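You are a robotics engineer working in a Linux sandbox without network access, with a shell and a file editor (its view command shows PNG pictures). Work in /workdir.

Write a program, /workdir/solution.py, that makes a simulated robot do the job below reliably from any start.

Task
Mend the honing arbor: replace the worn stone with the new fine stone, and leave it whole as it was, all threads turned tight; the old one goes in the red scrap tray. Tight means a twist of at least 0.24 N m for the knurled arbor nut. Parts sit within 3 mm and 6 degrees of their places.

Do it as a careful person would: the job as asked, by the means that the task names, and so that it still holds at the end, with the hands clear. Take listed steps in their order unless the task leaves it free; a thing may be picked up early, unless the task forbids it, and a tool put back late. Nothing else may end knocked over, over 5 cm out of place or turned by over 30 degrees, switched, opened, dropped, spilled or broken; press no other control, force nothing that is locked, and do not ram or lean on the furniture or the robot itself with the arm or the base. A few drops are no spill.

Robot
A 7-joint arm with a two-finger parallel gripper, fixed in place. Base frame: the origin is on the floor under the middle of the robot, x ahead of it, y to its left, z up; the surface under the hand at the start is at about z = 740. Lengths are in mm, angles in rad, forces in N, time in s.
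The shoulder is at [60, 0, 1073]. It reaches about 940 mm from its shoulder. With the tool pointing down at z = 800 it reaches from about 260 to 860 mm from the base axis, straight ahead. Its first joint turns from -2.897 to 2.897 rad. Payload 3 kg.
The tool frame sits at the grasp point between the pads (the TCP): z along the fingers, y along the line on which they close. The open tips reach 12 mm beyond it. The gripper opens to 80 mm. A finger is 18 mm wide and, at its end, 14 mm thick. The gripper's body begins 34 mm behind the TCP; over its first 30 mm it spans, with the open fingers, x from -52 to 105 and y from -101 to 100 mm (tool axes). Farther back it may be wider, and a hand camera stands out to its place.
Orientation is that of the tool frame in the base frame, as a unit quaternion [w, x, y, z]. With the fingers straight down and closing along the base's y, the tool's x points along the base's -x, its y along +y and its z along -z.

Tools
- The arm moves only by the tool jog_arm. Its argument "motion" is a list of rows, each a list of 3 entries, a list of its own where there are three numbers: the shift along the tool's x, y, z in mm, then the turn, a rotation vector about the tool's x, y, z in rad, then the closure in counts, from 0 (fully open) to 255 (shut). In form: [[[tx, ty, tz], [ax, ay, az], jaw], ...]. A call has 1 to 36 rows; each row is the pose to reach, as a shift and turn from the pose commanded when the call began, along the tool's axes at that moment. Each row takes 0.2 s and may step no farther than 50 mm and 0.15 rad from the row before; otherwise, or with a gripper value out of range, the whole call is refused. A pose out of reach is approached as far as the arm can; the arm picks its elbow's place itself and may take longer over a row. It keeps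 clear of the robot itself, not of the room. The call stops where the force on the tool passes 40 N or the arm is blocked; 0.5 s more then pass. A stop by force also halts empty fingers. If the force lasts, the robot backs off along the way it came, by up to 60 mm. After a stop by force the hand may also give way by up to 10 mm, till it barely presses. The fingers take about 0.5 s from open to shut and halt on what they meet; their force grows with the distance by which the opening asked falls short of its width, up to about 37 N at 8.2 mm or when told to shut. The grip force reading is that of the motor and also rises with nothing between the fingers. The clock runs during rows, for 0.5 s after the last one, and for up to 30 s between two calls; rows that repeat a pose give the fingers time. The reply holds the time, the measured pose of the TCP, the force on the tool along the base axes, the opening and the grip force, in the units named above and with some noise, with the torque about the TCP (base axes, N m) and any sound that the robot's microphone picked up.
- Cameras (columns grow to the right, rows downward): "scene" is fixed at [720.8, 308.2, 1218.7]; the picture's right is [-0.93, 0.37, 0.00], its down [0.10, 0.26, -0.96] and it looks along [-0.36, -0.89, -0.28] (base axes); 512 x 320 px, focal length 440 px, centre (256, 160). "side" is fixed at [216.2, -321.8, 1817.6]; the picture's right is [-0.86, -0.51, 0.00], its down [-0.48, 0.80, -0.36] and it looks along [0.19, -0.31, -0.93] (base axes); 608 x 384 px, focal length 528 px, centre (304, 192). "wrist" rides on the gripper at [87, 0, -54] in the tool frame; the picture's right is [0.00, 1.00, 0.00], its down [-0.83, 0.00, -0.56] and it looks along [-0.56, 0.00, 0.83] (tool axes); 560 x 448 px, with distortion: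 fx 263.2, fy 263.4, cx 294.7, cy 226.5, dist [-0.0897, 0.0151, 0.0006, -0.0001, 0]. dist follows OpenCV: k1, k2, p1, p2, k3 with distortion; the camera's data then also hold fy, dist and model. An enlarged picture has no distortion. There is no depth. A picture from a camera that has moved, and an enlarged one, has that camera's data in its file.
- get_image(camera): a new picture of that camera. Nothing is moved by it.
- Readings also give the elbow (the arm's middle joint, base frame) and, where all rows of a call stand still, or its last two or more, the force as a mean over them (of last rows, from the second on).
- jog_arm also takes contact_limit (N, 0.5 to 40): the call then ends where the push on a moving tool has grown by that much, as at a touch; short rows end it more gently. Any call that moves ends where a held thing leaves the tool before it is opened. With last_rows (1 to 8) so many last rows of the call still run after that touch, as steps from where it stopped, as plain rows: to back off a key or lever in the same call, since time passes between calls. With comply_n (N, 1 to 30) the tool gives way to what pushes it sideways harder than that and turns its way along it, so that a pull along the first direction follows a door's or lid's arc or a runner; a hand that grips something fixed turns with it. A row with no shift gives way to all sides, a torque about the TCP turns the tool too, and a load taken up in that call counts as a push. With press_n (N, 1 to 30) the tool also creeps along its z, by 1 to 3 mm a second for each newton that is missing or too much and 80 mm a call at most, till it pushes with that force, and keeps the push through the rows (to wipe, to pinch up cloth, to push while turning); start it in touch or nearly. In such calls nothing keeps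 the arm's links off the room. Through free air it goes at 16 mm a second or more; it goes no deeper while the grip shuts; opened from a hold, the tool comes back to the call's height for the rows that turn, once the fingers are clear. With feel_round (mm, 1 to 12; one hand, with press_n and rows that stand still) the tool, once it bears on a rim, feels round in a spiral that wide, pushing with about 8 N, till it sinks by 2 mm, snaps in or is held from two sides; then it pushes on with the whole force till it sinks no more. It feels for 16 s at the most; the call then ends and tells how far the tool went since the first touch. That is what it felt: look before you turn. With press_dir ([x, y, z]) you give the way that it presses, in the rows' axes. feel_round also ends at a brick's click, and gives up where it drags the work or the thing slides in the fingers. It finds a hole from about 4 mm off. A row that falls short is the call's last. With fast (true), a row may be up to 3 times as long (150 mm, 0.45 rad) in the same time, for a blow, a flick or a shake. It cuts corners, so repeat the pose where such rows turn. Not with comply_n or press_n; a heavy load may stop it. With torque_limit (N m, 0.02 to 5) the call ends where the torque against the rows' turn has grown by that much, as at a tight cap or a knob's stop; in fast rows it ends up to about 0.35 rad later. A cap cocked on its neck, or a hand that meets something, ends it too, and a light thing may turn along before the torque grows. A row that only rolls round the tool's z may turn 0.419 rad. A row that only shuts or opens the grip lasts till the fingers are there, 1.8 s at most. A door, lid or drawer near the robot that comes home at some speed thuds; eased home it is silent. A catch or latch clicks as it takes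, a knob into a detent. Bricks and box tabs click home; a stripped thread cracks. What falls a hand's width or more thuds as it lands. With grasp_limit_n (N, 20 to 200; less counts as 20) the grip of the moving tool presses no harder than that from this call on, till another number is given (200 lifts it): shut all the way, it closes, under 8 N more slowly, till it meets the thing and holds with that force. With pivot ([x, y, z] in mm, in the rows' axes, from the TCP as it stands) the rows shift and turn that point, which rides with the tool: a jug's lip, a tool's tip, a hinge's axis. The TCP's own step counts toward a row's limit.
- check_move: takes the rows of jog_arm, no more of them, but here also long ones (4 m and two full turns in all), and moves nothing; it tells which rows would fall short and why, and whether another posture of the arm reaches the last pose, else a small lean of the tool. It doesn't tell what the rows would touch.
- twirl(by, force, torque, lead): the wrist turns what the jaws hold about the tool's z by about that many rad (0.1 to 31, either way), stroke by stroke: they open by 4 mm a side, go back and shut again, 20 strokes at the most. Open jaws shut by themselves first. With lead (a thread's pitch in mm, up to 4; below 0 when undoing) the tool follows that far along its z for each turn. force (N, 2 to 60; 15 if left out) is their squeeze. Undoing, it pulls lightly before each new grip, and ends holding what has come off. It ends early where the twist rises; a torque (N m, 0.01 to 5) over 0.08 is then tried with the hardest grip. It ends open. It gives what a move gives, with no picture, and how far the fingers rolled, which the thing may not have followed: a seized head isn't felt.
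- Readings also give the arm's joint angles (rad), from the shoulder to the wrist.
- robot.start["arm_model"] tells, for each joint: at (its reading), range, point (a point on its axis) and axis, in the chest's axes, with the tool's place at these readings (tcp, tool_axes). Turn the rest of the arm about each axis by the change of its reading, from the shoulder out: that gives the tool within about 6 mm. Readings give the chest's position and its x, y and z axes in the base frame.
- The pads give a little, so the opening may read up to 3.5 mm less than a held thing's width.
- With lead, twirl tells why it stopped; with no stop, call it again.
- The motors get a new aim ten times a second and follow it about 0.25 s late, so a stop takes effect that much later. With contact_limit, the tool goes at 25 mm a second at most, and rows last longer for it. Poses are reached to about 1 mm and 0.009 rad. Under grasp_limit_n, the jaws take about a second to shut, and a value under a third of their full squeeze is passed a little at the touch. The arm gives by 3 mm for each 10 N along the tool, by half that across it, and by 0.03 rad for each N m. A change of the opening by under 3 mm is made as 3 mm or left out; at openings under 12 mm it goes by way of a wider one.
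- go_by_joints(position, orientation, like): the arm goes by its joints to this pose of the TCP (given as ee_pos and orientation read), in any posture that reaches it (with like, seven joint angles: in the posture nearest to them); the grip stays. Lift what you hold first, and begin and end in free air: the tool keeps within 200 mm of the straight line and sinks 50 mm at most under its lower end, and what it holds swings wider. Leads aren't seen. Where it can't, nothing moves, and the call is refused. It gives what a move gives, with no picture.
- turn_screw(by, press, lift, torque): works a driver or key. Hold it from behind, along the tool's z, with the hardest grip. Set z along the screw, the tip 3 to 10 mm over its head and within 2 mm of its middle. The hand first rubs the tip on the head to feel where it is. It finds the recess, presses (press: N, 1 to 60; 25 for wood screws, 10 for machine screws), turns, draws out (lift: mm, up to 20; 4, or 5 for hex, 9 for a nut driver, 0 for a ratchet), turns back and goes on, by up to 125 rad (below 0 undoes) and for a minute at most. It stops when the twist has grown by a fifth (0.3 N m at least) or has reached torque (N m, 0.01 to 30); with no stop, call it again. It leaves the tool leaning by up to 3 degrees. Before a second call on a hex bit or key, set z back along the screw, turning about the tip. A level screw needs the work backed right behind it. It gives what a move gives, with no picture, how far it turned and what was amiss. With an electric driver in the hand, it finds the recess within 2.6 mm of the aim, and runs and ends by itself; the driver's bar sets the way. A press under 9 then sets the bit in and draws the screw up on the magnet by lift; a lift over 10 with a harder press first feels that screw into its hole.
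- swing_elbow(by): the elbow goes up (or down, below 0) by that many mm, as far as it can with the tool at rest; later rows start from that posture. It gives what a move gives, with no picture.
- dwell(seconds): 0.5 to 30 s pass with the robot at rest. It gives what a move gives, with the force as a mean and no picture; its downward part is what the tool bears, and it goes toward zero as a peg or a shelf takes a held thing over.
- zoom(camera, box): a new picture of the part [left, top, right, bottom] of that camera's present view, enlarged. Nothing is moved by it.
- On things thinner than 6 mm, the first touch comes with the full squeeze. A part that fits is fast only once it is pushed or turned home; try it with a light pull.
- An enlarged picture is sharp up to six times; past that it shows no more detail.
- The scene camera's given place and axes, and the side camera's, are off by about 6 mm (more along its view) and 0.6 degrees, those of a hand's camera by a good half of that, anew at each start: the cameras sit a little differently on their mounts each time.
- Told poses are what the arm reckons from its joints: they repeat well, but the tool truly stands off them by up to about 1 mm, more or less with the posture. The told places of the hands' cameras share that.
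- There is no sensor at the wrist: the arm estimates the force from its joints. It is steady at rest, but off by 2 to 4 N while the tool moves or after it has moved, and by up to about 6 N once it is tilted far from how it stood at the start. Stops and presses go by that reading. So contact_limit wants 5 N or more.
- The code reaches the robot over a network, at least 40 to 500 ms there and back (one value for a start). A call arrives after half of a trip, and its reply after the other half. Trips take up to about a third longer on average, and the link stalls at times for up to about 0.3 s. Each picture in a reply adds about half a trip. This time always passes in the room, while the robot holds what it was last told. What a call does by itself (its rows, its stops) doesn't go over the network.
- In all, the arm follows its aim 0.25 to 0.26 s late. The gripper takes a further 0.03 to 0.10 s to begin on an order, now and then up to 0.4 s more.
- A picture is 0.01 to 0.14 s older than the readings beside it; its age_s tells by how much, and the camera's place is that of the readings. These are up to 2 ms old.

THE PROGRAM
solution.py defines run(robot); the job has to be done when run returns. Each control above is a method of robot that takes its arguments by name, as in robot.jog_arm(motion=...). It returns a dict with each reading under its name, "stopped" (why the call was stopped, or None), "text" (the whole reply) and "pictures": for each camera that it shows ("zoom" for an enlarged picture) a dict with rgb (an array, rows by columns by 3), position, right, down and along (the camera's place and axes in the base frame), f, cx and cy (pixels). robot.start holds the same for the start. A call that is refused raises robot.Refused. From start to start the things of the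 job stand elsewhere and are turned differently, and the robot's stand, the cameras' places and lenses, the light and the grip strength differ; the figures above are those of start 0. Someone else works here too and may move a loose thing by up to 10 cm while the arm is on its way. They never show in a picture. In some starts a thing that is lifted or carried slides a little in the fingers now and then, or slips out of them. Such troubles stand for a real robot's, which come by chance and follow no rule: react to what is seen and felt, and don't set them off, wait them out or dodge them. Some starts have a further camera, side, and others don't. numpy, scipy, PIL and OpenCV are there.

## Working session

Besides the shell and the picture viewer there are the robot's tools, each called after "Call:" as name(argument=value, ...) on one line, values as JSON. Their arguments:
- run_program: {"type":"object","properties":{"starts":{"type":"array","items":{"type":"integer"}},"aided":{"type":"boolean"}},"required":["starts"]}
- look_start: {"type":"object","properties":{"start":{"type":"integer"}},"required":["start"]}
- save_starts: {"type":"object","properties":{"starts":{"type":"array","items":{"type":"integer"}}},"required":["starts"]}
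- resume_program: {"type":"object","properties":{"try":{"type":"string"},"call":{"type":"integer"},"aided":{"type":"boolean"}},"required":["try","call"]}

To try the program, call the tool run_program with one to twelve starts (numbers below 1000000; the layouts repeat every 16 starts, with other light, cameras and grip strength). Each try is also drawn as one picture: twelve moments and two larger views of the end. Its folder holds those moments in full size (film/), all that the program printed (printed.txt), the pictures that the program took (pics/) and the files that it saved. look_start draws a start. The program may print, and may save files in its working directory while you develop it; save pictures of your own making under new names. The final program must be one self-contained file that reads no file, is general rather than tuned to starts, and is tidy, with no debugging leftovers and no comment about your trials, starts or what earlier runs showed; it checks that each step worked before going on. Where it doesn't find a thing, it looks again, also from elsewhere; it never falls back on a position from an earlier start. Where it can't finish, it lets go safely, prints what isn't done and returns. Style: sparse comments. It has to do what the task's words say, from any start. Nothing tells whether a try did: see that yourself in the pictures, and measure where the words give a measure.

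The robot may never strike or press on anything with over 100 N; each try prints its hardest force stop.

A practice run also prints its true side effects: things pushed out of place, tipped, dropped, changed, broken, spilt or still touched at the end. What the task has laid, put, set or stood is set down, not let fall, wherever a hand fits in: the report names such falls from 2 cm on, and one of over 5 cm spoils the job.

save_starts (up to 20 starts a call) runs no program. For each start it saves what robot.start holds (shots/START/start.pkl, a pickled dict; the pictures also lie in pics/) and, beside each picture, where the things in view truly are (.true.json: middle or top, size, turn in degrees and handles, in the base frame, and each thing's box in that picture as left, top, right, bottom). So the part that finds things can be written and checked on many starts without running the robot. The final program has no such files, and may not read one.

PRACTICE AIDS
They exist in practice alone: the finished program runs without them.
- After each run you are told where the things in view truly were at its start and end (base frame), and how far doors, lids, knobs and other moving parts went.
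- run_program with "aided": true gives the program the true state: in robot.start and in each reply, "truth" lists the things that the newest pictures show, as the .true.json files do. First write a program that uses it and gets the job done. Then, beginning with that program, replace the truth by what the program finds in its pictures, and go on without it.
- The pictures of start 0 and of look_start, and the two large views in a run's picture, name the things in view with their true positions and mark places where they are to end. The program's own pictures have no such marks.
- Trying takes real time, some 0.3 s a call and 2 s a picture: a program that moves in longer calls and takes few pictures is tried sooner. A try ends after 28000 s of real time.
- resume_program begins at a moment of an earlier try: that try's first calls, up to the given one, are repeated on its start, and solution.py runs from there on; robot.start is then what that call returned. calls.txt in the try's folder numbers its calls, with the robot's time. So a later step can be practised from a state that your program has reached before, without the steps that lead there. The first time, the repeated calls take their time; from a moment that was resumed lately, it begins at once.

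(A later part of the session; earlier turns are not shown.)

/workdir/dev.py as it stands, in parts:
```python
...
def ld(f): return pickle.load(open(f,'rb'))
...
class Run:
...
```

Call:
run_program(starts=[9], aided=true)

```text
start 9: the program ran to its end; ended at 804 s after 433 calls; force stops 0; side effects: none; picture: runs/014_start9/film.png
truly, at the start (base frame, mm): wheel flange middle [636.0, 424.0, 805.0], turned -45.0 degrees; coarse stone middle [636.0, 424.0, 820.0], turned -45.0 degrees; brass spacer ring middle [636.0, 424.0, 837.0], turned -45.0 degrees; fine stone middle [726.0, 475.0, 750.0], turned 40.0 degrees; wheel flange middle [636.0, 424.0, 869.0], turned -45.0 degrees; clamping sleeve middle [636.0, 424.0, 883.0], turned -45.0 degrees; knurled arbor nut middle [636.0, 424.0, 900.0], turned -45.0 degrees; worn stone middle [636.0, 424.0, 854.0], turned -45.0 degrees; red scrap tray inside top [544.0, 622.0, 744.0], turned -45.0 degrees
truly, at the end (base frame, mm): wheel flange middle [636.0, 424.0, 805.0], turned -48.0 degrees; coarse stone middle [636.0, 424.0, 820.0], turned -48.0 degrees; brass spacer ring middle [636.0, 424.0, 837.0], turned -48.0 degrees; fine stone middle [636.0, 425.0, 854.0], turned 7.0 degrees; wheel flange middle [636.0, 424.0, 869.0], turned -50.0 degrees; clamping sleeve middle [637.0, 424.0, 883.0], turned -82.0 degrees; knurled arbor nut middle [636.0, 424.0, 900.0], turned 36.0 degrees; worn stone middle [546.0, 622.0, 754.0], turned -119.0 degrees; red scrap tray inside top [544.0, 622.0, 744.0], turned -45.0 degrees; scrap tray middle [544.0, 622.0, 755.0], turned -45.0 degrees; leaflet middle [828.0, 772.0, 873.0], turned -52.0 degrees
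[433] Done.
```

```bash
cd /workdir && cut -c1-170 runs/014_start9/notes.txt | grep -v "on shaft? nut"
```

```text
[15|29] calibrated [ 2.01  4.17  1.39 -0.    0.    0.  ] [636.53 422.76 740.  ] [0.64 0.71 0.65 0.65]
[19|39] rise -0.5997514883819122
[26|48] loose? fine stone [620.08 399.43 762.38] 0.15
[26|48] tipped? fine stone [612.67 392.17 783.43] [-0.84 -0.84  0.  ] 0.26
[28|51] loose? fine stone [726.2  473.05 749.39] 0.53
[28|51] tipped? fine stone [725.62 472.64 754.69] [-0.06 -0.02  0.  ] 0.45
[28|51] grasp nut [0. 0. 0.] [-20. -19. -18.] 1 22
[34|63] gripped nut 35.2 [-0.03  0.26  0.52]
[78|150] pull [0. 0. 0.] [ 0.1 -0.3 -1.3]
[88|169] pull [0. 0. 0.] [ 1.2 -1.1  1.9]
[97|186] pull [ 0.1 -0.2  5. ] [ 2.  -0.3 -1.5]
[100|189] hold nut [0.46 0.03 5.  ] moved [ 0.61  0.03 -0.47] [-0.29 -0.2   0.  ] 0.68
[100|189] carry (array([536.53, 272.76, 739.4 ]), array([-15.  ,  -0.23]), array([-22., -21., -20.]), 1)
[103|194] hold nut [0.48 0.03 5.02] moved [0.02 0.03 0.02] [-0.16  0.22  0.  ] 0.73
[107|202] set down nut [-0.19 -0.04  0.48]
[111|208] loose? nut [535.92 272.49 747.95] 0.74
[111|208] grasp sleeve [-15.   0.   0.] [-12. -11. -10.] 1 252
[114|213] on shaft? sleeve [-0.57 -0.11 -1.02] 0.6
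[117|220] gripped sleeve 27.2 [0.24 0.25 0.63]
[120|224] hold sleeve [-0.59  0.05  4.89] moved [-0.27  0.05 -0.13] [-0.01  0.39  0.  ] 0.8
[120|224] carry (array([461.53, 472.76, 739.4 ]), array([-45.  ,   0.14]), array([-22., -21., -20.]), 1)
[123|229] hold sleeve [-0.53 -0.    4.91] moved [ 0.06 -0.    0.02] [0.11 0.17 0.  ] 0.8
[127|238] set down sleeve [ 0.24 -0.5  -0.81]
[131|243] loose? sleeve [462.25 472.15 747.95] 0.79
[131|243] grasp flange [-30.   0.   0.] [-2. -1. -0.] 1 252
[134|248] on shaft? flange [-0.02 -0.03  0.01] 0.64
[137|256] gripped flange 41.2 [-0.41  0.06  0.1 ]
[140|260] hold flange [ 0.72 -0.02  8.9 ] moved [ 0.3  -0.02  0.41] [-0.24 -0.04  0.  ] 0.78
[140|260] carry (array([686.53, 247.76, 739.4 ]), array([-30.,  -0.]), array([-23., -22., -21.]), 3)
[144|267] hold flange [ 0.64 -0.02  8.95] moved [-0.08 -0.02  0.05] [-0.09  0.09  0.  ] 0.79
[148|276] set down flange [ 0.21  0.25 -0.25]
[152|282] loose? flange [686.7  248.06 744.58] 0.72
[155|287] deliver worn stone [-24. -16.  -9.  -4.   0.   4.   9.  16.  23.]
[155|287] grasp worn stone [15. 45.  0.] [101. 102. 103.] 1 42
[158|293] on shaft? worn stone [0.51 0.61 1.01] 0.69
[161|301] gripped worn stone 55.2 [-0.44 -0.55 -0.56]
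[164|306] hold worn stone [-2.77 -0.01  7.98] moved [-1.68 -0.01  1.08] [0.83 1.27 0.  ] 0.72
[164|306] carry None
[164|306] carry (array([611.53, 147.76, 739.4 ]), array([-45.  ,  46.04]), array([-22., -22., -17.]), 1)
[167|312] hold worn stone [-2.83 -0.04  8.14] moved [-0.06 -0.04  0.16] [-0.55 -0.09  0.  ] 0.73
[171|320] set down worn stone [0.06 0.16 0.46]
[175|326] loose? worn stone [611.46 147.8  749.58] 0.7
[175|326] grasp worn stone [-15.   0.   0.] [-23. -21. -20.] 1 550
[178|332] loose? worn stone [610.45 148.07 749.22] 0.72
[181|338] gripped worn stone 55.6 [-0.45 -0.07  0.3 ]
[184|342] hold worn stone [0.34 0.04 3.7 ] moved [-0.11  0.04  0.02] [-0.36  0.01  0.  ] 0.64
[184|342] carry (array([546.53, 621.51, 743.4 ]), array([-45.  ,  -0.13]), array([-4., -2., -1.]), 3)
[189|353] hold worn stone [0.45 0.03 3.7 ] moved [ 0.11  0.03 -0.  ] [-0.03 -0.5   0.  ] 0.68
[193|362] set down worn stone [-0.09 -0.56 -0.1 ]
[197|367] loose? worn stone [546.46 620.84 753.06] 0.69
[197|367] deliver fine stone [36. 42. 45.]
[197|367] drag [ 60.1 -60.1   0. ] [ 0. 30.] [ -9. -47.  12.] -1.4837923332768796
[202|381] loose? fine stone [726.24 473.6  749.17] 0.54
[202|381] tipped? fine stone [716.88 465.16 768.84] [-0.84 -0.83  0.  ] 0.64
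[202|381] drag [ 32.53 -78.53   0.  ] [ 0. 23.] [ -9. -47.  12.] -2.02700113837823
[205|399] loose? fine stone [726.34 473.44 749.19] 0.55
[205|399] drag [ 35.36 -35.36   0.  ] [ 0. 30.] [ -9. -47.  12.] -2.2847662775872983
[208|406] loose? fine stone [726.29 473.78 749.18] 0.52
[208|406] tipped? fine stone [717.33 464.99 768.73] [-0.84 -0.83  0.  ] 0.62
[212|415] hooked [0.11 0.57 9.72] [2.2 1.9 1.9]
[213|418] dragged [ 0.09 -0.18 10.72] [2.4 2.9 0.8]
[216|422] loose? fine stone [750.55 458.32 749.41] 0.08
[216|422] tipped? fine stone [745.09 434.71 769.  ] [-0.87 -0.84  0.  ] 0.44
[221|430] loose? fine stone [725.92 472.95 749.39] 0.53
[221|430] tipped? fine stone [725.38 472.54 754.26] [-0.05 -0.02  0.  ] 0.45
[221|430] grasp fine stone [0. 4. 1.] [130.  inf  inf] 1 1
[224|437] loose? fine stone [725.68 473.66 749.36] 0.66
[227|443] gripped fine stone 55.2 [-0.15 -0.34 -0.11]
[230|447] hold fine stone [ 3.68  0.04 14.52] moved [0.02 0.04 0.39] [-0.    0.21  0.  ] 0.71
[230|447] carry None
[230|447] carry (array([761.53, 147.76, 739.4 ]), array([0.  , 4.18]), array([-24., -23., -22.]), 1)
[233|453] hold fine stone [ 3.73  0.04 14.6 ] moved [0.05 0.04 0.08] [0.11 0.14 0.  ] 0.78
[237|462] set down fine stone [ 0.02  0.32 -0.6 ]
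[241|467] loose? fine stone [761.62 147.73 749.11] 0.67
[241|467] grasp fine stone [-15.  36.   0.] [-18. -17. -16.] 1 488
[244|472] loose? fine stone [762.11 147.63 749.22] 0.58
[247|479] gripped fine stone 55.6 [-0.02  0.61 -0.41]
[250|483] hold fine stone [-1.17 -0.02  6.37] moved [ 0.03 -0.02 -0.14] [ 0.39 -0.07  0.  ] 0.67
[250|483] carry (array([636.53, 422.76, 843.4 ]), array([-45.  ,  36.28]), array([-1.,  1.,  3.]), 1)
[253|488] hold fine stone [-1.06 -0.01  6.35] moved [ 0.1  -0.01 -0.02] [-0.42  0.42  0.  ] 0.69
[257|496] entered fine stone [-0.19  0.51 -9.16] [1.3 1.5 1.8]
[258|502] slid fine stone [0.61 0.21 0.14] [1.5 0.  6.2]
[262|508] on shaft? fine stone [ 1.04 -0.01  2.58] 0.6
[262|508] deliver flange [-24. -16.  -9.  -4.   0.   4.   9.  16.  23.  30.  36.  42.  45.]
[262|508] grasp flange [-75.01   0.     0.  ] [-22. -21. -20.] 1 480
[265|515] loose? flange [686.59 248.44 744.72] 0.66
[268|522] gripped flange 40.8 [0.31 0.16 0.4 ]
[271|526] hold flange [ 0.62 -0.02  8.57] moved [ 0.67 -0.02 -0.21] [-0.08  0.08  0.  ] 0.76
[271|526] carry (array([636.53, 422.76, 863.4 ]), array([-75.  ,  -0.16]), array([-3., -2., -1.]), 1)
[274|530] hold flange [0.65 0.01 8.6 ] moved [0.02 0.01 0.03] [0.3  0.34 0.  ] 0.77
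[278|538] entered flange [-0.16 -0.24 -9.  ] [ 0.2  0.  -0.1]
[280|544] slid flange [ 0.14 -0.24  0.3 ] [ 1.7 -1.8  1.3]
[284|550] on shaft? flange [-0.07 -0.3   1.13] 0.59
[284|550] deliver sleeve [-24. -16.  -9.  -4.   0.   4.   9.  16.  23.  30.  36.  42.  45.]
[284|550] grasp sleeve [-15.   4.   0.] [-22. -21. -20.] 1 496
[287|557] loose? sleeve [462.41 472.08 748.16] 0.77
[290|563] gripped sleeve 27.2 [ 0.63 -0.49  0.25]
[293|567] hold sleeve [-0.74 -0.02  5.56] moved [-0.3  -0.02  0.34] [-0.14  0.19  0.  ] 0.73
[293|567] carry (array([636.53, 422.76, 873.4 ]), array([-15.  ,   3.99]), array([-14., -13., -12.]), 1)
[296|572] hold sleeve [-0.73  0.    5.54] moved [ 0.01  0.   -0.02] [-0.03 -0.31  0.  ] 0.71
[300|580] entered sleeve [ 0.15 -0.08 -9.18] [ 2.3  0.3 -0.3]
[302|584] slid sleeve [-0.45  0.22 10.52] [ 2.   1.  -0.2]
[304|587] slid sleeve [-0.35  0.12 -0.58] [3.1 0.3 2.3]
[308|593] on shaft? sleeve [-0.03 -0.11 -0.67] 0.6
[308|593] deliver nut [0.]
[308|593] grasp nut [-15.   0.   0.] [-23. -22. -21.] 1 509
[311|599] loose? nut [535.57 272.61 748.1 ] 0.73
[314|605] gripped nut 35.2 [ 0.03  0.39 -0.18]
[317|609] hold nut [0.81 0.05 4.72] moved [ 0.92  0.05 -0.18] [-0.54  0.56  0.  ] 0.73
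[317|609] carry (array([636.53, 422.76, 891.4 ]), array([-15.  ,  -0.62]), array([-20., -19., -18.]), 1)
[320|614] hold nut [0.71 0.08 4.76] moved [-0.1   0.08  0.03] [-0.11  0.97  0.  ] 0.72
[325|622] entered nut [ 0.3   0.29 -3.16] [ 2.3 -0.4  0.5]
[338|646] stroke 10.59 None
[345|662] stroke 8.91 None
[352|676] stroke 7.38 None
[359|690] stroke 6.13 None
[366|704] stroke 4.46 None
[373|719] stroke 3.41 None
[380|733] stroke 1.93 None
[387|745] STOP stopped in row 5: the torque grew by the amount asked; the commanded pose is now the measured one
[387|745] stroke 0.59 stopped in row 5: the torque grew by the amount asked; the commanded pose is now the measured one
[418|782] twist [0.3  0.09 0.54 0.58 0.58 0.37 0.52 0.36 0.21 0.35 0.59 0.63 0.48 0.39 0.21 0.14 0.54 0.48 0.28 0.31 0.1  0.38 0.48 0.51]
[432|801] twist [0.04 0.03 0.22 0.06 0.13 0.05 0.13 0.01 0.06 0.04 0.05 0.18]
[433|804] Done.
```

```bash
cd /workdir && cat > t13.py <<'E'
from dev import *
r=Run(int(sys.argv[1]),int(sys.argv[2]))
a=int(sys.argv[3]); b=int(sys.argv[4])
for i,(n,kw,o) in list(enumerate(r.L))[a:b]:
    T=o.get('truth') or []
    print(i,n[:4],o.get('time'),o.get('grip_width'),o.get('grip_force'),o.get('wrist_torque',[0,0,0])[2], round(np.degrees(o['joint angles'][6]),1) if 'joint angles' in o else None,[(t['name'][:7],t.get('turn'),t['centre'][2]) for t in T if t['name'] in('knurled arbor nut','coarse stone')])
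print([t for t in r.L[b][2].get('truth')][:12])
E
python3 t13.py 14 9 380 420 | cut -c1-1500
```

```text
380 jog_ 732.8 35.2 35.6 0.06 89.0 [('coarse ', None, 820.0), ('knurled', None, 901.0)]
381 jog_ 734.3 49.2 0.0 0.09 89.0 [('coarse ', None, 820.0), ('knurled', None, 901.0)]
382 jog_ 738.0 49.2 0.1 0.04 -181.8 [('coarse ', None, 820.0), ('knurled', None, 901.0)]
383 dwel 739.4 49.2 0.1 0.02 -181.3 [('coarse ', None, 820.0), ('knurled', None, 901.0)]
384 zoom None None None 0 None [('coarse ', None, 820.0), ('knurled', None, 901.0)]
385 jog_ 741.3 49.2 0.1 0.01 -180.6 [('coarse ', None, 820.0), ('knurled', None, 901.0)]
386 jog_ 742.9 35.2 36.3 0.15 -180.6 [('coarse ', None, 820.0), ('knurled', None, 901.0)]
387 jog_ 744.7 35.2 35.9 0.18 -124.2 [('coarse ', None, 820.0), ('knurled', None, 900.0)]
388 jog_ 746.1 35.2 35.5 -0.01 -124.3 [('coarse ', None, 820.0), ('knurled', None, 900.0)]
389 jog_ 748.1 50.0 0.1 0.09 -124.3 [('coarse ', None, 820.0), ('knurled', None, 900.0)]
390 jog_ 749.8 50.0 0.1 0.21 -194.9 [('coarse ', None, 820.0), ('knurled', None, 900.0)]
391 dwel 751.3 50.0 0.1 0.17 -194.5 [('coarse ', None, 820.0), ('knurled', None, 900.0)]
392 zoom None None None 0 None [('coarse ', None, 820.0), ('knurled', None, 900.0)]
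393 jog_ 753.1 50.0 0.2 0.11 -193.8 [('coarse ', None, 820.0), ('knurled', None, 900.0)]
394 jog_ 754.6 35.6 36.2 0.22 -193.8 [('coarse ', None, 820.0), ('knurled', None, 900.0)]
395 jog_ 755.8 35.2 36.3 0.3 -190.3 [('coarse ', None, 820.0), ('knurled', None, 900.0)]
396 jog_ 756.9 35.2 36.7 0.09 -186.5 [('coarse ', None, 820.0), ('knurled', None, 900.0)]
397 jog_ 758.1 35.2 36.1 0.54 -183.3 [('coarse ', None, 820.0), ('knurled', None, 900.0)]
398 jog_ 759.2 35.2 35.9 0.58 -179.6 [('coarse ', None, 820.0), ('knurled', None, 900.0)]
399 jog_ 760.4 34.8 36.4 0.58 -175.8 [('coarse ', None, 820.0), ('knurled', None, 900.0)]
400 jog_ 761.6 35.2 36.0 0.37 -171.9 [('coarse ', None, 820.0), ('knurled', None, 900.0)]
401 jog_ 762.7 35.2 35.8 0.52 -168.0 [('coarse ', None, 820.0), ('knurled', None, 900.0)]
402 jog_ 763.9 35.2 35.9 0.36 -164.2 [('coarse ', None, 820.0), ('knurled', None, 900.0)]
403 jog_ 765.0 35.2 36.3 0.21 -160.0 [('coarse ', None, 820.0), ('knurled', None, 900.0)]
404 jog_ 766.2 35.2 36.1 0.35 -156.6 [('coarse ', None, 820.0), ('knurled', None, 900.0)]
405 jog_ 767.4 35.2 35.9 0.59 -153.8 [('coarse ', None, 820.0), ('knurled', None, 900.0)]
406 jog_ 768.5 35.2 35.8 0.63 -150.0 [('coarse ', None, 820.0), ('knurled', None, 900.0)]
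407 jog_ 769.7 35.6 35.8 0.48 -146.0 [('coarse ', None, 820.0), ('knurled', None, 900.0)]
408 jog_ 770.9 35.6 35.9 0.39 -141.9 [('coarse ', None, 820.0), ('knurled', None, 900.0)]
409 jog_ 772.1 35.6 35.3 0.21 -138.2 [('coarse ', None, 820.0), ('knurled', None, 900.0)]
410 jog_ 773.2 35.2 36.1 0.14 -134.2 [('coarse ', None, 820.0), ('knurled', None, 900.0)]
411 jog_ 774.4 35.2 36.0 0.54 -131.0 [('coarse ', None, 820.0), ('knurled', None, 900.0)]
412 jog_ 775.5 35.2 36.1 0.48 -127.3 [('coarse ', None, 820.0), ('knurled', None, 900.0)]
413 jog_ 776.7 35.2 36.1 0.28 -123.3 [('coarse ', None, 820.0), ('knurled', None, 900.0)]
414 jog_ 777.8 35.2 36.0 0.31 -120.0 [('coarse ', None, 820.0), ('knurled', None, 900.0)]
415 jog_ 779.0 35.2 35.9 0.1 -116.1 [('coarse ', None, 820.0), ('knurled', None, 900.0)]
416 jog_ 780.2 35.2 35.6 0.38 -112.1 [('coarse ', None, 820.0), ('knurled', None, 900.0)]
417 jog_ 781.3 35.2 36.1 0.48 -109.4 [('coarse ', None, 820.0), ('knurled', None, 900.0)]
418 jog_ 782.5 35.2 36.0 0.51 -105.4 [('coarse ', None, 820.0), ('knurled', None, 900.0)]
419 jog_ 784.1 49.2 0.1 0.09 -104.6 [('coarse ', None, 820.0), ('knurled', None, 900.0)]
[{'name': 'wheel flange', 'centre': [636.0, 424.0, 805.0], 'size': [42.0, 42.0, 10.0], 'yaw': -48.0, 'tilt': 0, 'foot_top_z': [800.0, 810.0]}, {'name': 'coarse stone', 'centre': [636.0, 424.0, 820.0], 'size': [56.0, 56.0, 20.0], 'yaw': -48.0, 'tilt': 0, 'foot_top_z': [810.0, 830.0]}, {'name': 'brass spacer ring', 'centre': [636.0, 424.0, 837.0], 'size': [38.0, 38.0, 14.0], 'yaw': -48.0, 'tilt': 0, 'foot_top_z': [830.0, 844.0]}, {'name': 'fine stone', 'centre': [636.0, 425.0, 854.0], 'size': [56.0, 56.0, 20.0], 'yaw': 7.0, 'tilt': 0, 'foot_top_z': [844.0, 864.0]}, {'name': 'wheel flange', 'centre': [636.0, 424.0, 869.0], 'size':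 [42.0, 42.0, 10.0], 'yaw': -50.0, 'tilt': 0, 'foot_top_z': [864.0, 874.0]}, {'name': 'clamping sleeve', 'centre': [637.0, 424.0, 883.0], 'size': [28.0, 28.0, 18.0], 'yaw': -82.0, 'tilt': 0, 'foot_top_z': [874.0, 892.0]}, {'name': 'knurled arbor nut', 'centre': [636.0, 424.0, 900.0], 'size': [36.0, 36.0, 17.0], 'yaw': 36.0, 'tilt': 0, 'foot_top_z': [892.0, 909.0]}, {'name': 'worn stone', 'centre': [546.0, 622.0, 754.0], 'size': [56.0, 56.0, 20.0], 'yaw': -119.0, 'tilt': 0, 'foot_top_z': [744.0, 764.0]}, {'name': 'red scrap tray inside', 'top': [544.0, 622.0, 744.0], 'size': [136.0, 106.0], 'yaw': -45.0}, {'name': 'scrap tray', 'centre': [544.0, 622.0, 755.0], 'size': [150.0, 120.0, 30.0], 'yaw': -45.0, 'tilt': 0, 'foot_top_z': [740.0, 770.0]}, {'name': 'leaflet', 'centre': [828.0, 772.0, 873.0], 'size': [420.0, 193.0, 265.0], 'yaw': -52.0, 'tilt': 0, 'f
```

View /workdir/runs/014_start9/film.png

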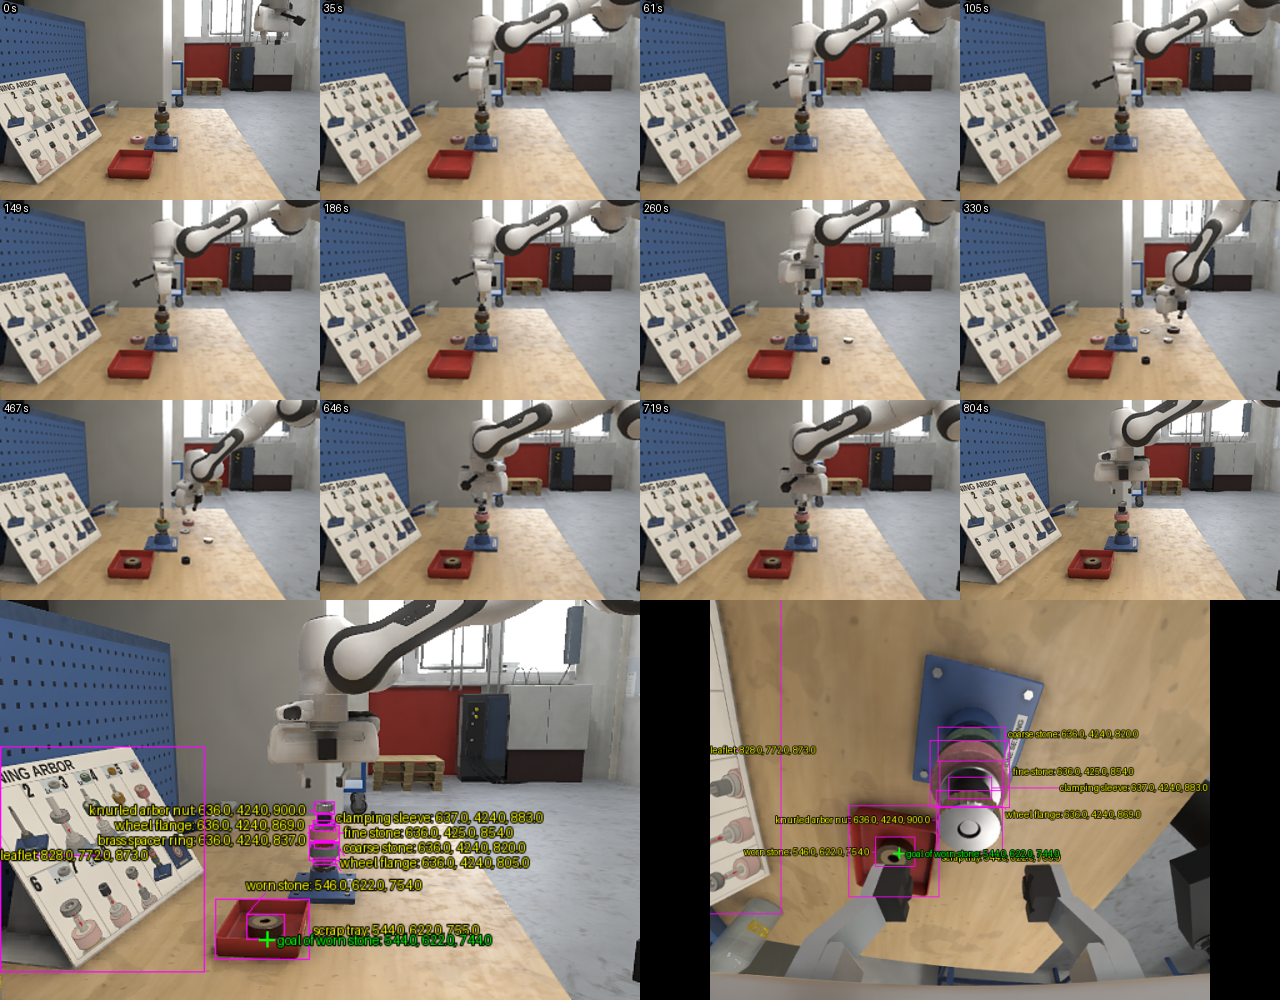

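```bash
cd /workdir && sed -i "s/t.get('turn')/t.get('yaw')/; \$d" t13.py && python3 t13.py 14 9 380 420 | cut -c1-150 | sed 's/knurled//; s/coarse//; s/820.0//'; python3 t13.py 14 9 33 50 | cut -c1-150| sed 's/knurled//; s/coarse//; s/820.0//'; python3 - <<'E'
from dev import *
for f in sorted(glob.glob('runs/0*/log.pkl')):
    try: L=ld(f)
    except: continue
    g=[o['grip_force'] for n,kw,o in L if 30<o.get('grip_width',0)<37 and o.get('grip_force',0)>15]
    if g: print(f.split('/')[1],np.median(g),end='; ')
E
```

```text
380 jog_ 732.8 35.2 35.6 0.06 89.0 [(' ', -45.0, ), ('', 113.0, 901.0)]
381 jog_ 734.3 49.2 0.0 0.09 89.0 [(' ', -45.0, ), ('', 114.0, 901.0)]
382 jog_ 738.0 49.2 0.1 0.04 -181.8 [(' ', -45.0, ), ('', 114.0, 901.0)]
383 dwel 739.4 49.2 0.1 0.02 -181.3 [(' ', -45.0, ), ('', 114.0, 901.0)]
384 zoom None None None 0 None [(' ', -45.0, ), ('', 114.0, 901.0)]
385 jog_ 741.3 49.2 0.1 0.01 -180.6 [(' ', -45.0, ), ('', 114.0, 901.0)]
386 jog_ 742.9 35.2 36.3 0.15 -180.6 [(' ', -45.0, ), ('', 114.0, 901.0)]
387 jog_ 744.7 35.2 35.9 0.18 -124.2 [(' ', -45.0, ), ('', 51.0, 900.0)]
388 jog_ 746.1 35.2 35.5 -0.01 -124.3 [(' ', -45.0, ), ('', 51.0, 900.0)]
389 jog_ 748.1 50.0 0.1 0.09 -124.3 [(' ', -45.0, ), ('', 51.0, 900.0)]
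390 jog_ 749.8 50.0 0.1 0.21 -194.9 [(' ', -45.0, ), ('', 51.0, 900.0)]
391 dwel 751.3 50.0 0.1 0.17 -194.5 [(' ', -45.0, ), ('', 51.0, 900.0)]
392 zoom None None None 0 None [(' ', -45.0, ), ('', 51.0, 900.0)]
393 jog_ 753.1 50.0 0.2 0.11 -193.8 [(' ', -45.0, ), ('', 51.0, 900.0)]
394 jog_ 754.6 35.6 36.2 0.22 -193.8 [(' ', -45.0, ), ('', 51.0, 900.0)]
395 jog_ 755.8 35.2 36.3 0.3 -190.3 [(' ', -45.0, ), ('', 51.0, 900.0)]
396 jog_ 756.9 35.2 36.7 0.09 -186.5 [(' ', -45.0, ), ('', 51.0, 900.0)]
397 jog_ 758.1 35.2 36.1 0.54 -183.3 [(' ', -45.0, ), ('', 50.0, 900.0)]
398 jog_ 759.2 35.2 35.9 0.58 -179.6 [(' ', -45.0, ), ('', 46.0, 900.0)]
399 jog_ 760.4 34.8 36.4 0.58 -175.8 [(' ', -46.0, ), ('', 43.0, 900.0)]
400 jog_ 761.6 35.2 36.0 0.37 -171.9 [(' ', -46.0, ), ('', 42.0, 900.0)]
401 jog_ 762.7 35.2 35.8 0.52 -168.0 [(' ', -46.0, ), ('', 41.0, 900.0)]
402 jog_ 763.9 35.2 35.9 0.36 -164.2 [(' ', -46.0, ), ('', 41.0, 900.0)]
403 jog_ 765.0 35.2 36.3 0.21 -160.0 [(' ', -46.0, ), ('', 41.0, 900.0)]
404 jog_ 766.2 35.2 36.1 0.35 -156.6 [(' ', -46.0, ), ('', 41.0, 900.0)]
405 jog_ 767.4 35.2 35.9 0.59 -153.8 [(' ', -46.0, ), ('', 41.0, 900.0)]
406 jog_ 768.5 35.2 35.8 0.63 -150.0 [(' ', -46.0, ), ('', 40.0, 900.0)]
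407 jog_ 769.7 35.6 35.8 0.48 -146.0 [(' ', -47.0, ), ('', 39.0, 900.0)]
408 jog_ 770.9 35.6 35.9 0.39 -141.9 [(' ', -47.0, ), ('', 39.0, 900.0)]
409 jog_ 772.1 35.6 35.3 0.21 -138.2 [(' ', -47.0, ), ('', 39.0, 900.0)]
410 jog_ 773.2 35.2 36.1 0.14 -134.2 [(' ', -47.0, ), ('', 39.0, 900.0)]
411 jog_ 774.4 35.2 36.0 0.54 -131.0 [(' ', -47.0, ), ('', 39.0, 900.0)]
412 jog_ 775.5 35.2 36.1 0.48 -127.3 [(' ', -47.0, ), ('', 38.0, 900.0)]
413 jog_ 776.7 35.2 36.1 0.28 -123.3 [(' ', -47.0, ), ('', 38.0, 900.0)]
414 jog_ 777.8 35.2 36.0 0.31 -120.0 [(' ', -47.0, ), ('', 37.0, 900.0)]
415 jog_ 779.0 35.2 35.9 0.1 -116.1 [(' ', -47.0, ), ('', 37.0, 900.0)]
416 jog_ 780.2 35.2 35.6 0.38 -112.1 [(' ', -47.0, ), ('', 37.0, 900.0)]
417 jog_ 781.3 35.2 36.1 0.48 -109.4 [(' ', -47.0, ), ('', 37.0, 900.0)]
418 jog_ 782.5 35.2 36.0 0.51 -105.4 [(' ', -47.0, ), ('', 36.0, 900.0)]
419 jog_ 784.1 49.2 0.1 0.09 -104.6 [(' ', -48.0, ), ('', 36.0, 900.0)]
33 jog_ 61.2 55.6 0.1 0.0 -161.9 [(' ', -45.0, ), ('', -45.0, 900.0)]
34 jog_ 62.7 35.2 36.1 0.01 -161.9 [(' ', -45.0, ), ('', -45.0, 900.0)]
35 jog_ 64.3 49.2 0.1 0.04 -161.8 [(' ', -45.0, ), ('', -45.0, 900.0)]
36 jog_ 67.6 49.2 0.2 0.12 90.6 [(' ', -45.0, ), ('', -45.0, 900.0)]
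37 dwel 69.1 49.2 0.1 0.09 90.1 [(' ', -45.0, ), ('', -45.0, 900.0)]
38 zoom None None None 0 None [(' ', -45.0, ), ('', -45.0, 900.0)]
39 jog_ 70.9 49.2 0.1 0.08 89.7 [(' ', -45.0, ), ('', -45.0, 900.0)]
40 jog_ 72.5 35.2 36.0 0.06 89.5 [(' ', -45.0, ), ('', -45.0, 900.0)]
41 jog_ 76.4 35.2 36.3 -0.04 -179.1 [(' ', -45.0, ), ('', -114.0, 902.0)]
42 jog_ 78.6 50.0 0.0 -0.03 -179.1 [(' ', -45.0, ), ('', -114.0, 902.0)]
43 jog_ 82.2 50.0 0.1 -0.05 89.9 [(' ', -45.0, ), ('', -114.0, 902.0)]
44 dwel 83.6 50.0 0.1 0.0 89.4 [(' ', -45.0, ), ('', -114.0, 902.0)]
45 zoom None None None 0 None [(' ', -45.0, ), ('', -114.0, 902.0)]
46 jog_ 85.4 50.0 0.1 0.1 89.0 [(' ', -45.0, ), ('', -114.0, 902.0)]
47 jog_ 87.0 35.2 36.2 0.1 89.0 [(' ', -45.0, ), ('', -114.0, 902.0)]
48 jog_ 90.9 35.2 36.1 0.09 -179.3 [(' ', -45.0, ), ('', 176.0, 903.0)]
49 jog_ 92.3 50.0 0.1 0.03 -179.2 [(' ', -45.0, ), ('', 176.0, 903.0)]
009_start11 34.0; 009_start3 33.9; 009_start4 41.9; 009_start5 38.9; 009_start6 39.1; 009_start8 43.9; 014_start9 36.0; 
```

```bash
cd /workdir && grep -E "stroke|twist|entered nut" runs/009_start8/notes.txt | cut -c1-200; python3 t13.py 9 8 30 31 | cut -c1-150;  python3 t13.py 9 8 305 410 | cut -c1-150 | sed 's/knurled//; s/coarse//; s/820.0//' | awk '$5>20' ; ls runs; ls runs/014_start9
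```

```text
[313|501] entered nut [-0.26 -0.34 -0.82] [ 1.  -1.9  1.8]
[328|530] stroke 10.11 None
[335|544] stroke 8.71 None
[342|556] stroke 7.27 None
[349|569] stroke 5.6 None
[356|581] stroke 4.35 None
[363|594] stroke 2.88 None
[370|610] stroke 1.38 None
[377|620] stroke 0.07 stopped in row 4: the torque grew by the amount asked; the commanded pose is now the measured one
[400|644] twist [0.23 0.3  0.08 0.21 0.09 0.16 0.25 0.38 0.34 0.51 0.62 0.51 0.44 0.38 0.17 0.34]
[418|662] twist [ 0.05  0.07 -0.12 -0.09  0.04  0.   -0.07 -0.04 -0.02 -0.08 -0.05 -0.01  0.02  0.07  0.06 -0.01]
30 zoom None None None 0 None [('coarse ', 0.0, 820.0), ('knurled', 0.0, 900.0)]
305 jog_ 490.9 35.2 44.0 0.03 -134.1 [(' ', 0.0, ), ('', 169.0, 946.0)]
306 jog_ 492.9 35.2 44.0 -0.03 -133.0 [(' ', 0.0, ), ('', 162.0, 946.0)]
307 dwel 494.1 35.2 44.1 -0.02 -133.0 [(' ', 0.0, ), ('', 162.0, 947.0)]
308 zoom None None None 0 None [(' ', 0.0, ), ('', 162.0, 947.0)]
309 jog_ 496.0 35.2 44.2 0.01 -131.6 [(' ', 0.0, ), ('', 162.0, 922.0)]
310 jog_ 496.9 35.2 44.4 0.06 -131.5 [(' ', 0.0, ), ('', 162.0, 921.0)]
311 jog_ 497.8 35.2 43.8 -0.02 -131.4 [(' ', 0.0, ), ('', 162.0, 922.0)]
312 jog_ 500.0 35.2 44.1 0.06 -131.4 [(' ', 0.0, ), ('', 162.0, 916.0)]
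313 jog_ 501.1 35.2 43.8 0.06 -131.4 [(' ', 0.0, ), ('', 162.0, 916.0)]
314 jog_ 507.9 35.2 43.7 0.02 -130.5 [(' ', 0.0, ), ('', 161.0, 911.0)]
315 jog_ 509.0 35.2 43.2 0.03 -130.5 [(' ', 0.0, ), ('', 161.0, 911.0)]
316 jog_ 510.5 35.2 44.2 0.04 -130.5 [(' ', 0.0, ), ('', 161.0, 911.0)]
317 jog_ 512.3 35.2 43.9 0.09 -50.7 [(' ', 0.0, ), ('', 75.0, 910.0)]
321 zoom None None None 0 None [(' ', 0.0, ), ('', 75.0, 910.0)]
325 zoom None None None 0 None [(' ', 0.0, ), ('', 75.0, 910.0)]
327 jog_ 526.3 35.0 43.9 0.09 -186.9 [(' ', 0.0, ), ('', 75.0, 910.0)]
328 jog_ 530.0 35.0 43.8 0.04 90.1 [(' ', 0.0, ), ('', 138.0, 909.0)]
332 zoom None None None 0 None [(' ', 0.0, ), ('', 137.0, 909.0)]
334 jog_ 538.6 35.2 44.0 -0.03 -179.3 [(' ', 0.0, ), ('', 137.0, 909.0)]
335 jog_ 543.5 35.2 43.7 0.07 90.3 [(' ', 0.0, ), ('', -153.0, 908.0)]
339 zoom None None None 0 None [(' ', 0.0, ), ('', -153.0, 908.0)]
341 jog_ 552.2 35.0 43.9 0.03 -180.6 [(' ', 0.0, ), ('', -153.0, 908.0)]
342 jog_ 555.9 35.0 44.1 0.0 90.4 [(' ', 0.0, ), ('', -85.0, 906.0)]
346 zoom None None None 0 None [(' ', 0.0, ), ('', -85.0, 906.0)]
348 jog_ 564.9 35.4 44.0 0.09 -179.2 [(' ', 0.0, ), ('', -85.0, 906.0)]
349 jog_ 568.6 35.4 44.3 -0.02 90.6 [(' ', 0.0, ), ('', -15.0, 905.0)]
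353 zoom None None None 0 None [(' ', 0.0, ), ('', -15.0, 905.0)]
355 jog_ 577.2 35.2 43.6 0.08 -180.0 [(' ', 0.0, ), ('', -15.0, 905.0)]
356 jog_ 580.9 35.2 43.8 0.05 90.5 [(' ', 0.0, ), ('', 55.0, 903.0)]
360 zoom None None None 0 None [(' ', 0.0, ), ('', 55.0, 903.0)]
362 jog_ 590.0 35.4 44.2 0.01 -179.8 [(' ', 0.0, ), ('', 55.0, 903.0)]
363 jog_ 594.3 35.4 44.2 -0.07 90.4 [(' ', 0.0, ), ('', 124.0, 902.0)]
367 zoom None None None 0 None [(' ', 0.0, ), ('', 124.0, 902.0)]
369 jog_ 603.4 35.2 43.8 -0.06 -179.6 [(' ', 0.0, ), ('', 124.0, 902.0)]
370 jog_ 609.9 35.2 43.8 0.03 90.2 [(' ', 0.0, ), ('', -166.0, 901.0)]
374 zoom None None None 0 None [(' ', 0.0, ), ('', -166.0, 901.0)]
376 jog_ 618.8 35.4 44.1 -0.09 -179.7 [(' ', 0.0, ), ('', -166.0, 901.0)]
377 jog_ 620.2 35.2 44.2 0.04 -141.1 [(' ', 0.0, ), ('', 157.0, 900.0)]
378 jog_ 621.4 35.2 43.8 -0.03 -141.2 [(' ', 0.0, ), ('', 157.0, 900.0)]
382 zoom None None None 0 None [(' ', 0.0, ), ('', 157.0, 900.0)]
384 jog_ 627.9 35.2 43.9 0.17 -186.4 [(' ', 0.0, ), ('', 157.0, 900.0)]
385 jog_ 628.8 35.2 43.8 0.23 -182.8 [(' ', 0.0, ), ('', 154.0, 900.0)]
386 jog_ 629.8 35.2 44.0 0.3 -179.2 [(' ', 0.0, ), ('', 150.0, 900.0)]
387 jog_ 630.7 35.2 43.5 0.08 -175.2 [(' ', 0.0, ), ('', 148.0, 900.0)]
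388 jog_ 631.6 35.0 42.7 0.21 -171.6 [(' ', 0.0, ), ('', 147.0, 900.0)]
389 jog_ 633.3 35.0 43.0 0.09 -167.8 [(' ', 0.0, ), ('', 143.0, 900.0)]
390 jog_ 634.2 35.0 42.5 0.16 -164.1 [(' ', -1.0, ), ('', 140.0, 900.0)]
391 jog_ 635.1 35.0 43.1 0.25 -160.3 [(' ', -1.0, ), ('', 136.0, 900.0)]
392 jog_ 636.1 35.0 42.2 0.38 -156.7 [(' ', -1.0, ), ('', 133.0, 900.0)]
393 jog_ 637.0 35.0 42.5 0.34 -153.3 [(' ', -1.0, ), ('', 130.0, 900.0)]
394 jog_ 638.0 35.0 41.8 0.51 -149.8 [(' ', -1.0, ), ('', 127.0, 900.0)]
395 jog_ 638.9 35.0 42.8 0.62 -146.1 [(' ', -1.0, ), ('', 123.0, 900.0)]
396 jog_ 639.9 35.0 42.3 0.51 -142.1 [(' ', -2.0, ), ('', 121.0, 900.0)]
397 jog_ 640.8 35.2 42.9 0.44 -138.1 [(' ', -2.0, ), ('', 121.0, 900.0)]
398 jog_ 641.8 35.2 44.1 0.38 -134.3 [(' ', -2.0, ), ('', 121.0, 900.0)]
399 jog_ 642.7 35.0 43.2 0.17 -130.5 [(' ', -2.0, ), ('', 120.0, 900.0)]
400 jog_ 643.6 35.0 41.9 0.34 -127.0 [(' ', -2.0, ), ('', 120.0, 900.0)]
002_start0
003_start0
004_start0
005_start0
006_start0
008_start1
008_start10
008_start12
008_start14
008_start15
008_start16
008_start2
008_start3
008_start4
008_start5
008_start7
008_start9
009_start11
009_start3
009_start4
009_start5
009_start6
009_start8
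010_start8
011_start8
012_start8
013_start0
013_start10
013_start14
013_start15
013_start2
013_start9
014_start9
calls.txt
film
film.png
log.pkl
notes.txt
pics
printed.txt
solution.py
state.pkl
```

```bash
cd /workdir && cat > solution.py <<'E'
import numpy as np
def run(robot):
    def step(a,jaw):
        r=robot.jog_arm(motion=[[[0,0,a*1.75/6.283*(jaw==255)],[0,0,a],jaw]])
        y=[t['yaw'] for t in r.get('truth') or [] if t['name'].startswith('knurled')]
        return r['wrist_torque'][2], (y[0] if y else None)
    print(' '.join('%.2f/%s'%step(-0.04,255) for _ in range(24)))
    print(' '.join('%.2f/%s'%step(0.04,255) for _ in range(40)))
    print(' '.join('%.2f/%s'%step(-0.04,255) for _ in range(34)))
E
head -50 runs/014_start9/calls.txt | tail -14 | cut -c1-120
```

```text
37 69.1 s dwell
38 69.5 s zoom
39 70.9 s jog_arm
40 72.5 s jog_arm
41 76.4 s jog_arm
42 78.6 s jog_arm
43 82.2 s jog_arm
44 83.6 s dwell
45 84.0 s zoom
46 85.4 s jog_arm
47 87.0 s jog_arm
48 90.9 s jog_arm
49 92.3 s jog_arm
50 95.9 s jog_arm
```

Call:
resume_program(try="014_start9", call=40, aided=true)

```text
start 9: the program ran to its end; ended at 187 s after 98 calls; force stops 0; side effects: hone nut is still touched; picture: runs/015_start9/film.png
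truly, at the start (base frame, mm): wheel flange middle [636.0, 424.0, 805.0], turned -45.0 degrees; coarse stone middle [636.0, 424.0, 820.0], turned -45.0 degrees; brass spacer ring middle [636.0, 424.0, 837.0], turned -45.0 degrees; fine stone middle [726.0, 475.0, 750.0], turned 40.0 degrees; wheel flange middle [636.0, 424.0, 869.0], turned -45.0 degrees; clamping sleeve middle [636.0, 424.0, 883.0], turned -45.0 degrees; knurled arbor nut middle [636.0, 424.0, 900.0], turned -45.0 degrees; worn stone middle [636.0, 424.0, 854.0], turned -45.0 degrees; red scrap tray inside top [544.0, 622.0, 744.0], turned -45.0 degrees
truly, at the end (base frame, mm): wheel flange middle [636.0, 424.0, 805.0], turned -45.0 degrees; coarse stone middle [636.0, 424.0, 820.0], turned -45.0 degrees; brass spacer ring middle [636.0, 424.0, 837.0], turned -45.0 degrees; fine stone middle [726.0, 475.0, 750.0], turned 40.0 degrees; wheel flange middle [636.0, 424.0, 869.0], turned -44.0 degrees; clamping sleeve middle [636.0, 424.0, 883.0], turned -44.0 degrees; knurled arbor nut middle [636.0, 424.0, 901.0], turned -3.0 degrees; worn stone middle [636.0, 424.0, 854.0], turned -45.0 degrees; red scrap tray inside top [544.0, 622.0, 744.0], turned -45.0 degrees; scrap tray middle [544.0, 622.0, 755.0], turned -45.0 degrees; leaflet middle [828.0, 772.0, 873.0], turned -52.0 degrees
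0.12/-43.0 0.10/-41.0 -0.09/-38.0 0.03/-36.0 -0.02/-33.0 -0.11/-31.0 -0.04/-29.0 -0.03/-26.0 -0.11/-24.0 -0.20/-22.0 -0.02/-19.0 0.07/-17.0 -0.05/-15.0 0.03/-13.0 -0.06/-10.0 0.03/-8.0 0.04/-5.0 -0.03/-3.0 0.05/-1.0 -0.06/1.0 0.10/4.0 0.03/6.0 0.06/8.0 0.12/11.0
-0.10/8.0 -0.04/6.0 -0.04/4.0 0.03/2.0 0.12/0.0 0.16/-3.0 0.10/-5.0 -0.04/-7.0 0.05/-10.0 0.10/-12.0 -0.03/-14.0 0.19/-16.0 0.13/-19.0 0.14/-21.0 0.14/-23.0 0.28/-25.0 0.06/-27.0 0.07/-30.0 0.22/-32.0 0.16/-34.0 0.08/-37.0 0.22/-39.0 0.21/-41.0 0.18/-43.0 0.11/-45.0 0.17/-47.0 0.37/-49.0 0.20/-52.0 0.25/-54.0 0.36/-55.0 0.43/-57.0 0.40/-59.0 0.60/-61.0 0.37/-63.0 0.69/-63.0 0.50/-64.0 0.42/-64.0 0.26/-65.0 0.25/-65.0 0.23/-65.0
-0.36/-65.0 -0.24/-64.0 -0.13/-64.0 -0.12/-63.0 -0.19/-63.0 0.12/-63.0 -0.28/-63.0 -0.41/-63.0 -0.20/-61.0 -0.28/-58.0 -0.14/-57.0 -0.20/-54.0 -0.22/-52.0 -0.06/-49.0 -0.21/-47.0 0.03/-45.0 0.00/-42.0 -0.03/-40.0 -0.08/-38.0 0.04/-35.0 -0.16/-33.0 -0.04/-31.0 -0.04/-28.0 -0.08/-26.0 0.02/-24.0 0.11/-21.0 -0.01/-19.0 -0.18/-17.0 0.16/-14.0 0.00/-12.0 0.02/-10.0 0.07/-8.0 0.05/-5.0 -0.07/-3.0
```

```bash
cd /workdir && cat > solution.py <<'E'
import numpy as np, pickle
def run(robot):
    D=[]
    def step(a,jaw=255):
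        r=robot.jog_arm(motion=[[[0,0,a*1.75/6.283*(jaw==255)],[0,0,a],jaw]])
        T={t['name']:t['yaw'] for t in r.get('truth') or []}
        D.append((np.sign(a),r['wrist_torque'][2],T['knurled arbor nut'],T['clamping sleeve'],r['joint angles'][6],r['contact_force'][2]))
        if 'crack' in r['text']: print('CRACK',D[-1])
        return D[-1][2]
    for k in range(3):
        while step(-0.015)<10: pass
        n=0
        while step(0.015)>-62 and n<100: n+=1
    pickle.dump(D,open('d.pkl','wb'))
    D=np.array(D)
    for y in range(8,-68,-6):
        m=(D[:,2]<=y)&(D[:,2]>y-6)
        print(y-3,*['%.3f(%d)'%(D[m&(D[:,0]==s),1].mean(),(m&(D[:,0]==s)).sum()) for s in (1,-1)])
E
```

```text
(no output)
```

Call:
resume_program(try="014_start9", call=40, aided=true)

```text
start 9: the program ran to its end; ended at 660 s after 502 calls; force stops 0; side effects: hone nut is still touched; picture: runs/016_start9/film.png
truly, at the start (base frame, mm): wheel flange middle [636.0, 424.0, 805.0], turned -45.0 degrees; coarse stone middle [636.0, 424.0, 820.0], turned -45.0 degrees; brass spacer ring middle [636.0, 424.0, 837.0], turned -45.0 degrees; fine stone middle [726.0, 475.0, 750.0], turned 40.0 degrees; wheel flange middle [636.0, 424.0, 869.0], turned -45.0 degrees; clamping sleeve middle [636.0, 424.0, 883.0], turned -45.0 degrees; knurled arbor nut middle [636.0, 424.0, 900.0], turned -45.0 degrees; worn stone middle [636.0, 424.0, 854.0], turned -45.0 degrees; red scrap tray inside top [544.0, 622.0, 744.0], turned -45.0 degrees
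truly, at the end (base frame, mm): wheel flange middle [636.0, 424.0, 805.0], turned -47.0 degrees; coarse stone middle [637.0, 424.0, 820.0], turned -48.0 degrees; brass spacer ring middle [637.0, 424.0, 837.0], turned -49.0 degrees; fine stone middle [726.0, 475.0, 750.0], turned 40.0 degrees; wheel flange middle [637.0, 424.0, 869.0], turned -52.0 degrees; clamping sleeve middle [637.0, 424.0, 883.0], turned -54.0 degrees; knurled arbor nut middle [636.0, 424.0, 900.0], turned -62.0 degrees; worn stone middle [637.0, 424.0, 854.0], turned -51.0 degrees; red scrap tray inside top [544.0, 622.0, 744.0], turned -45.0 degrees; scrap tray middle [544.0, 622.0, 755.0], turned -45.0 degrees; leaflet middle [828.0, 772.0, 873.0], turned -52.0 degrees
5 0.078(21) 0.080(21)
-1 0.038(21) 0.032(20)
-7 0.010(21) 0.038(20)
-13 0.075(22) 0.113(20)
-19 0.181(23) 0.042(21)
-25 0.182(21) -0.064(21)
-31 0.165(21) -0.041(19)
-37 0.137(21) -0.026(20)
-43 0.214(21) -0.009(20)
-49 0.234(24) -0.109(14)
-55 0.353(24) -0.101(14)
-61 0.491(21) -0.124(22)
solution.py:18: RuntimeWarning: Mean of empty slice.
  print(y-3,*['%.3f(%d)'%(D[m&(D[:,0]==s),1].mean(),(m&(D[:,0]==s)).sum()) for s in (1,-1)])
  ret = ret.dtype.type(ret / rcount)
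-67 nan(0) nan(0)
```

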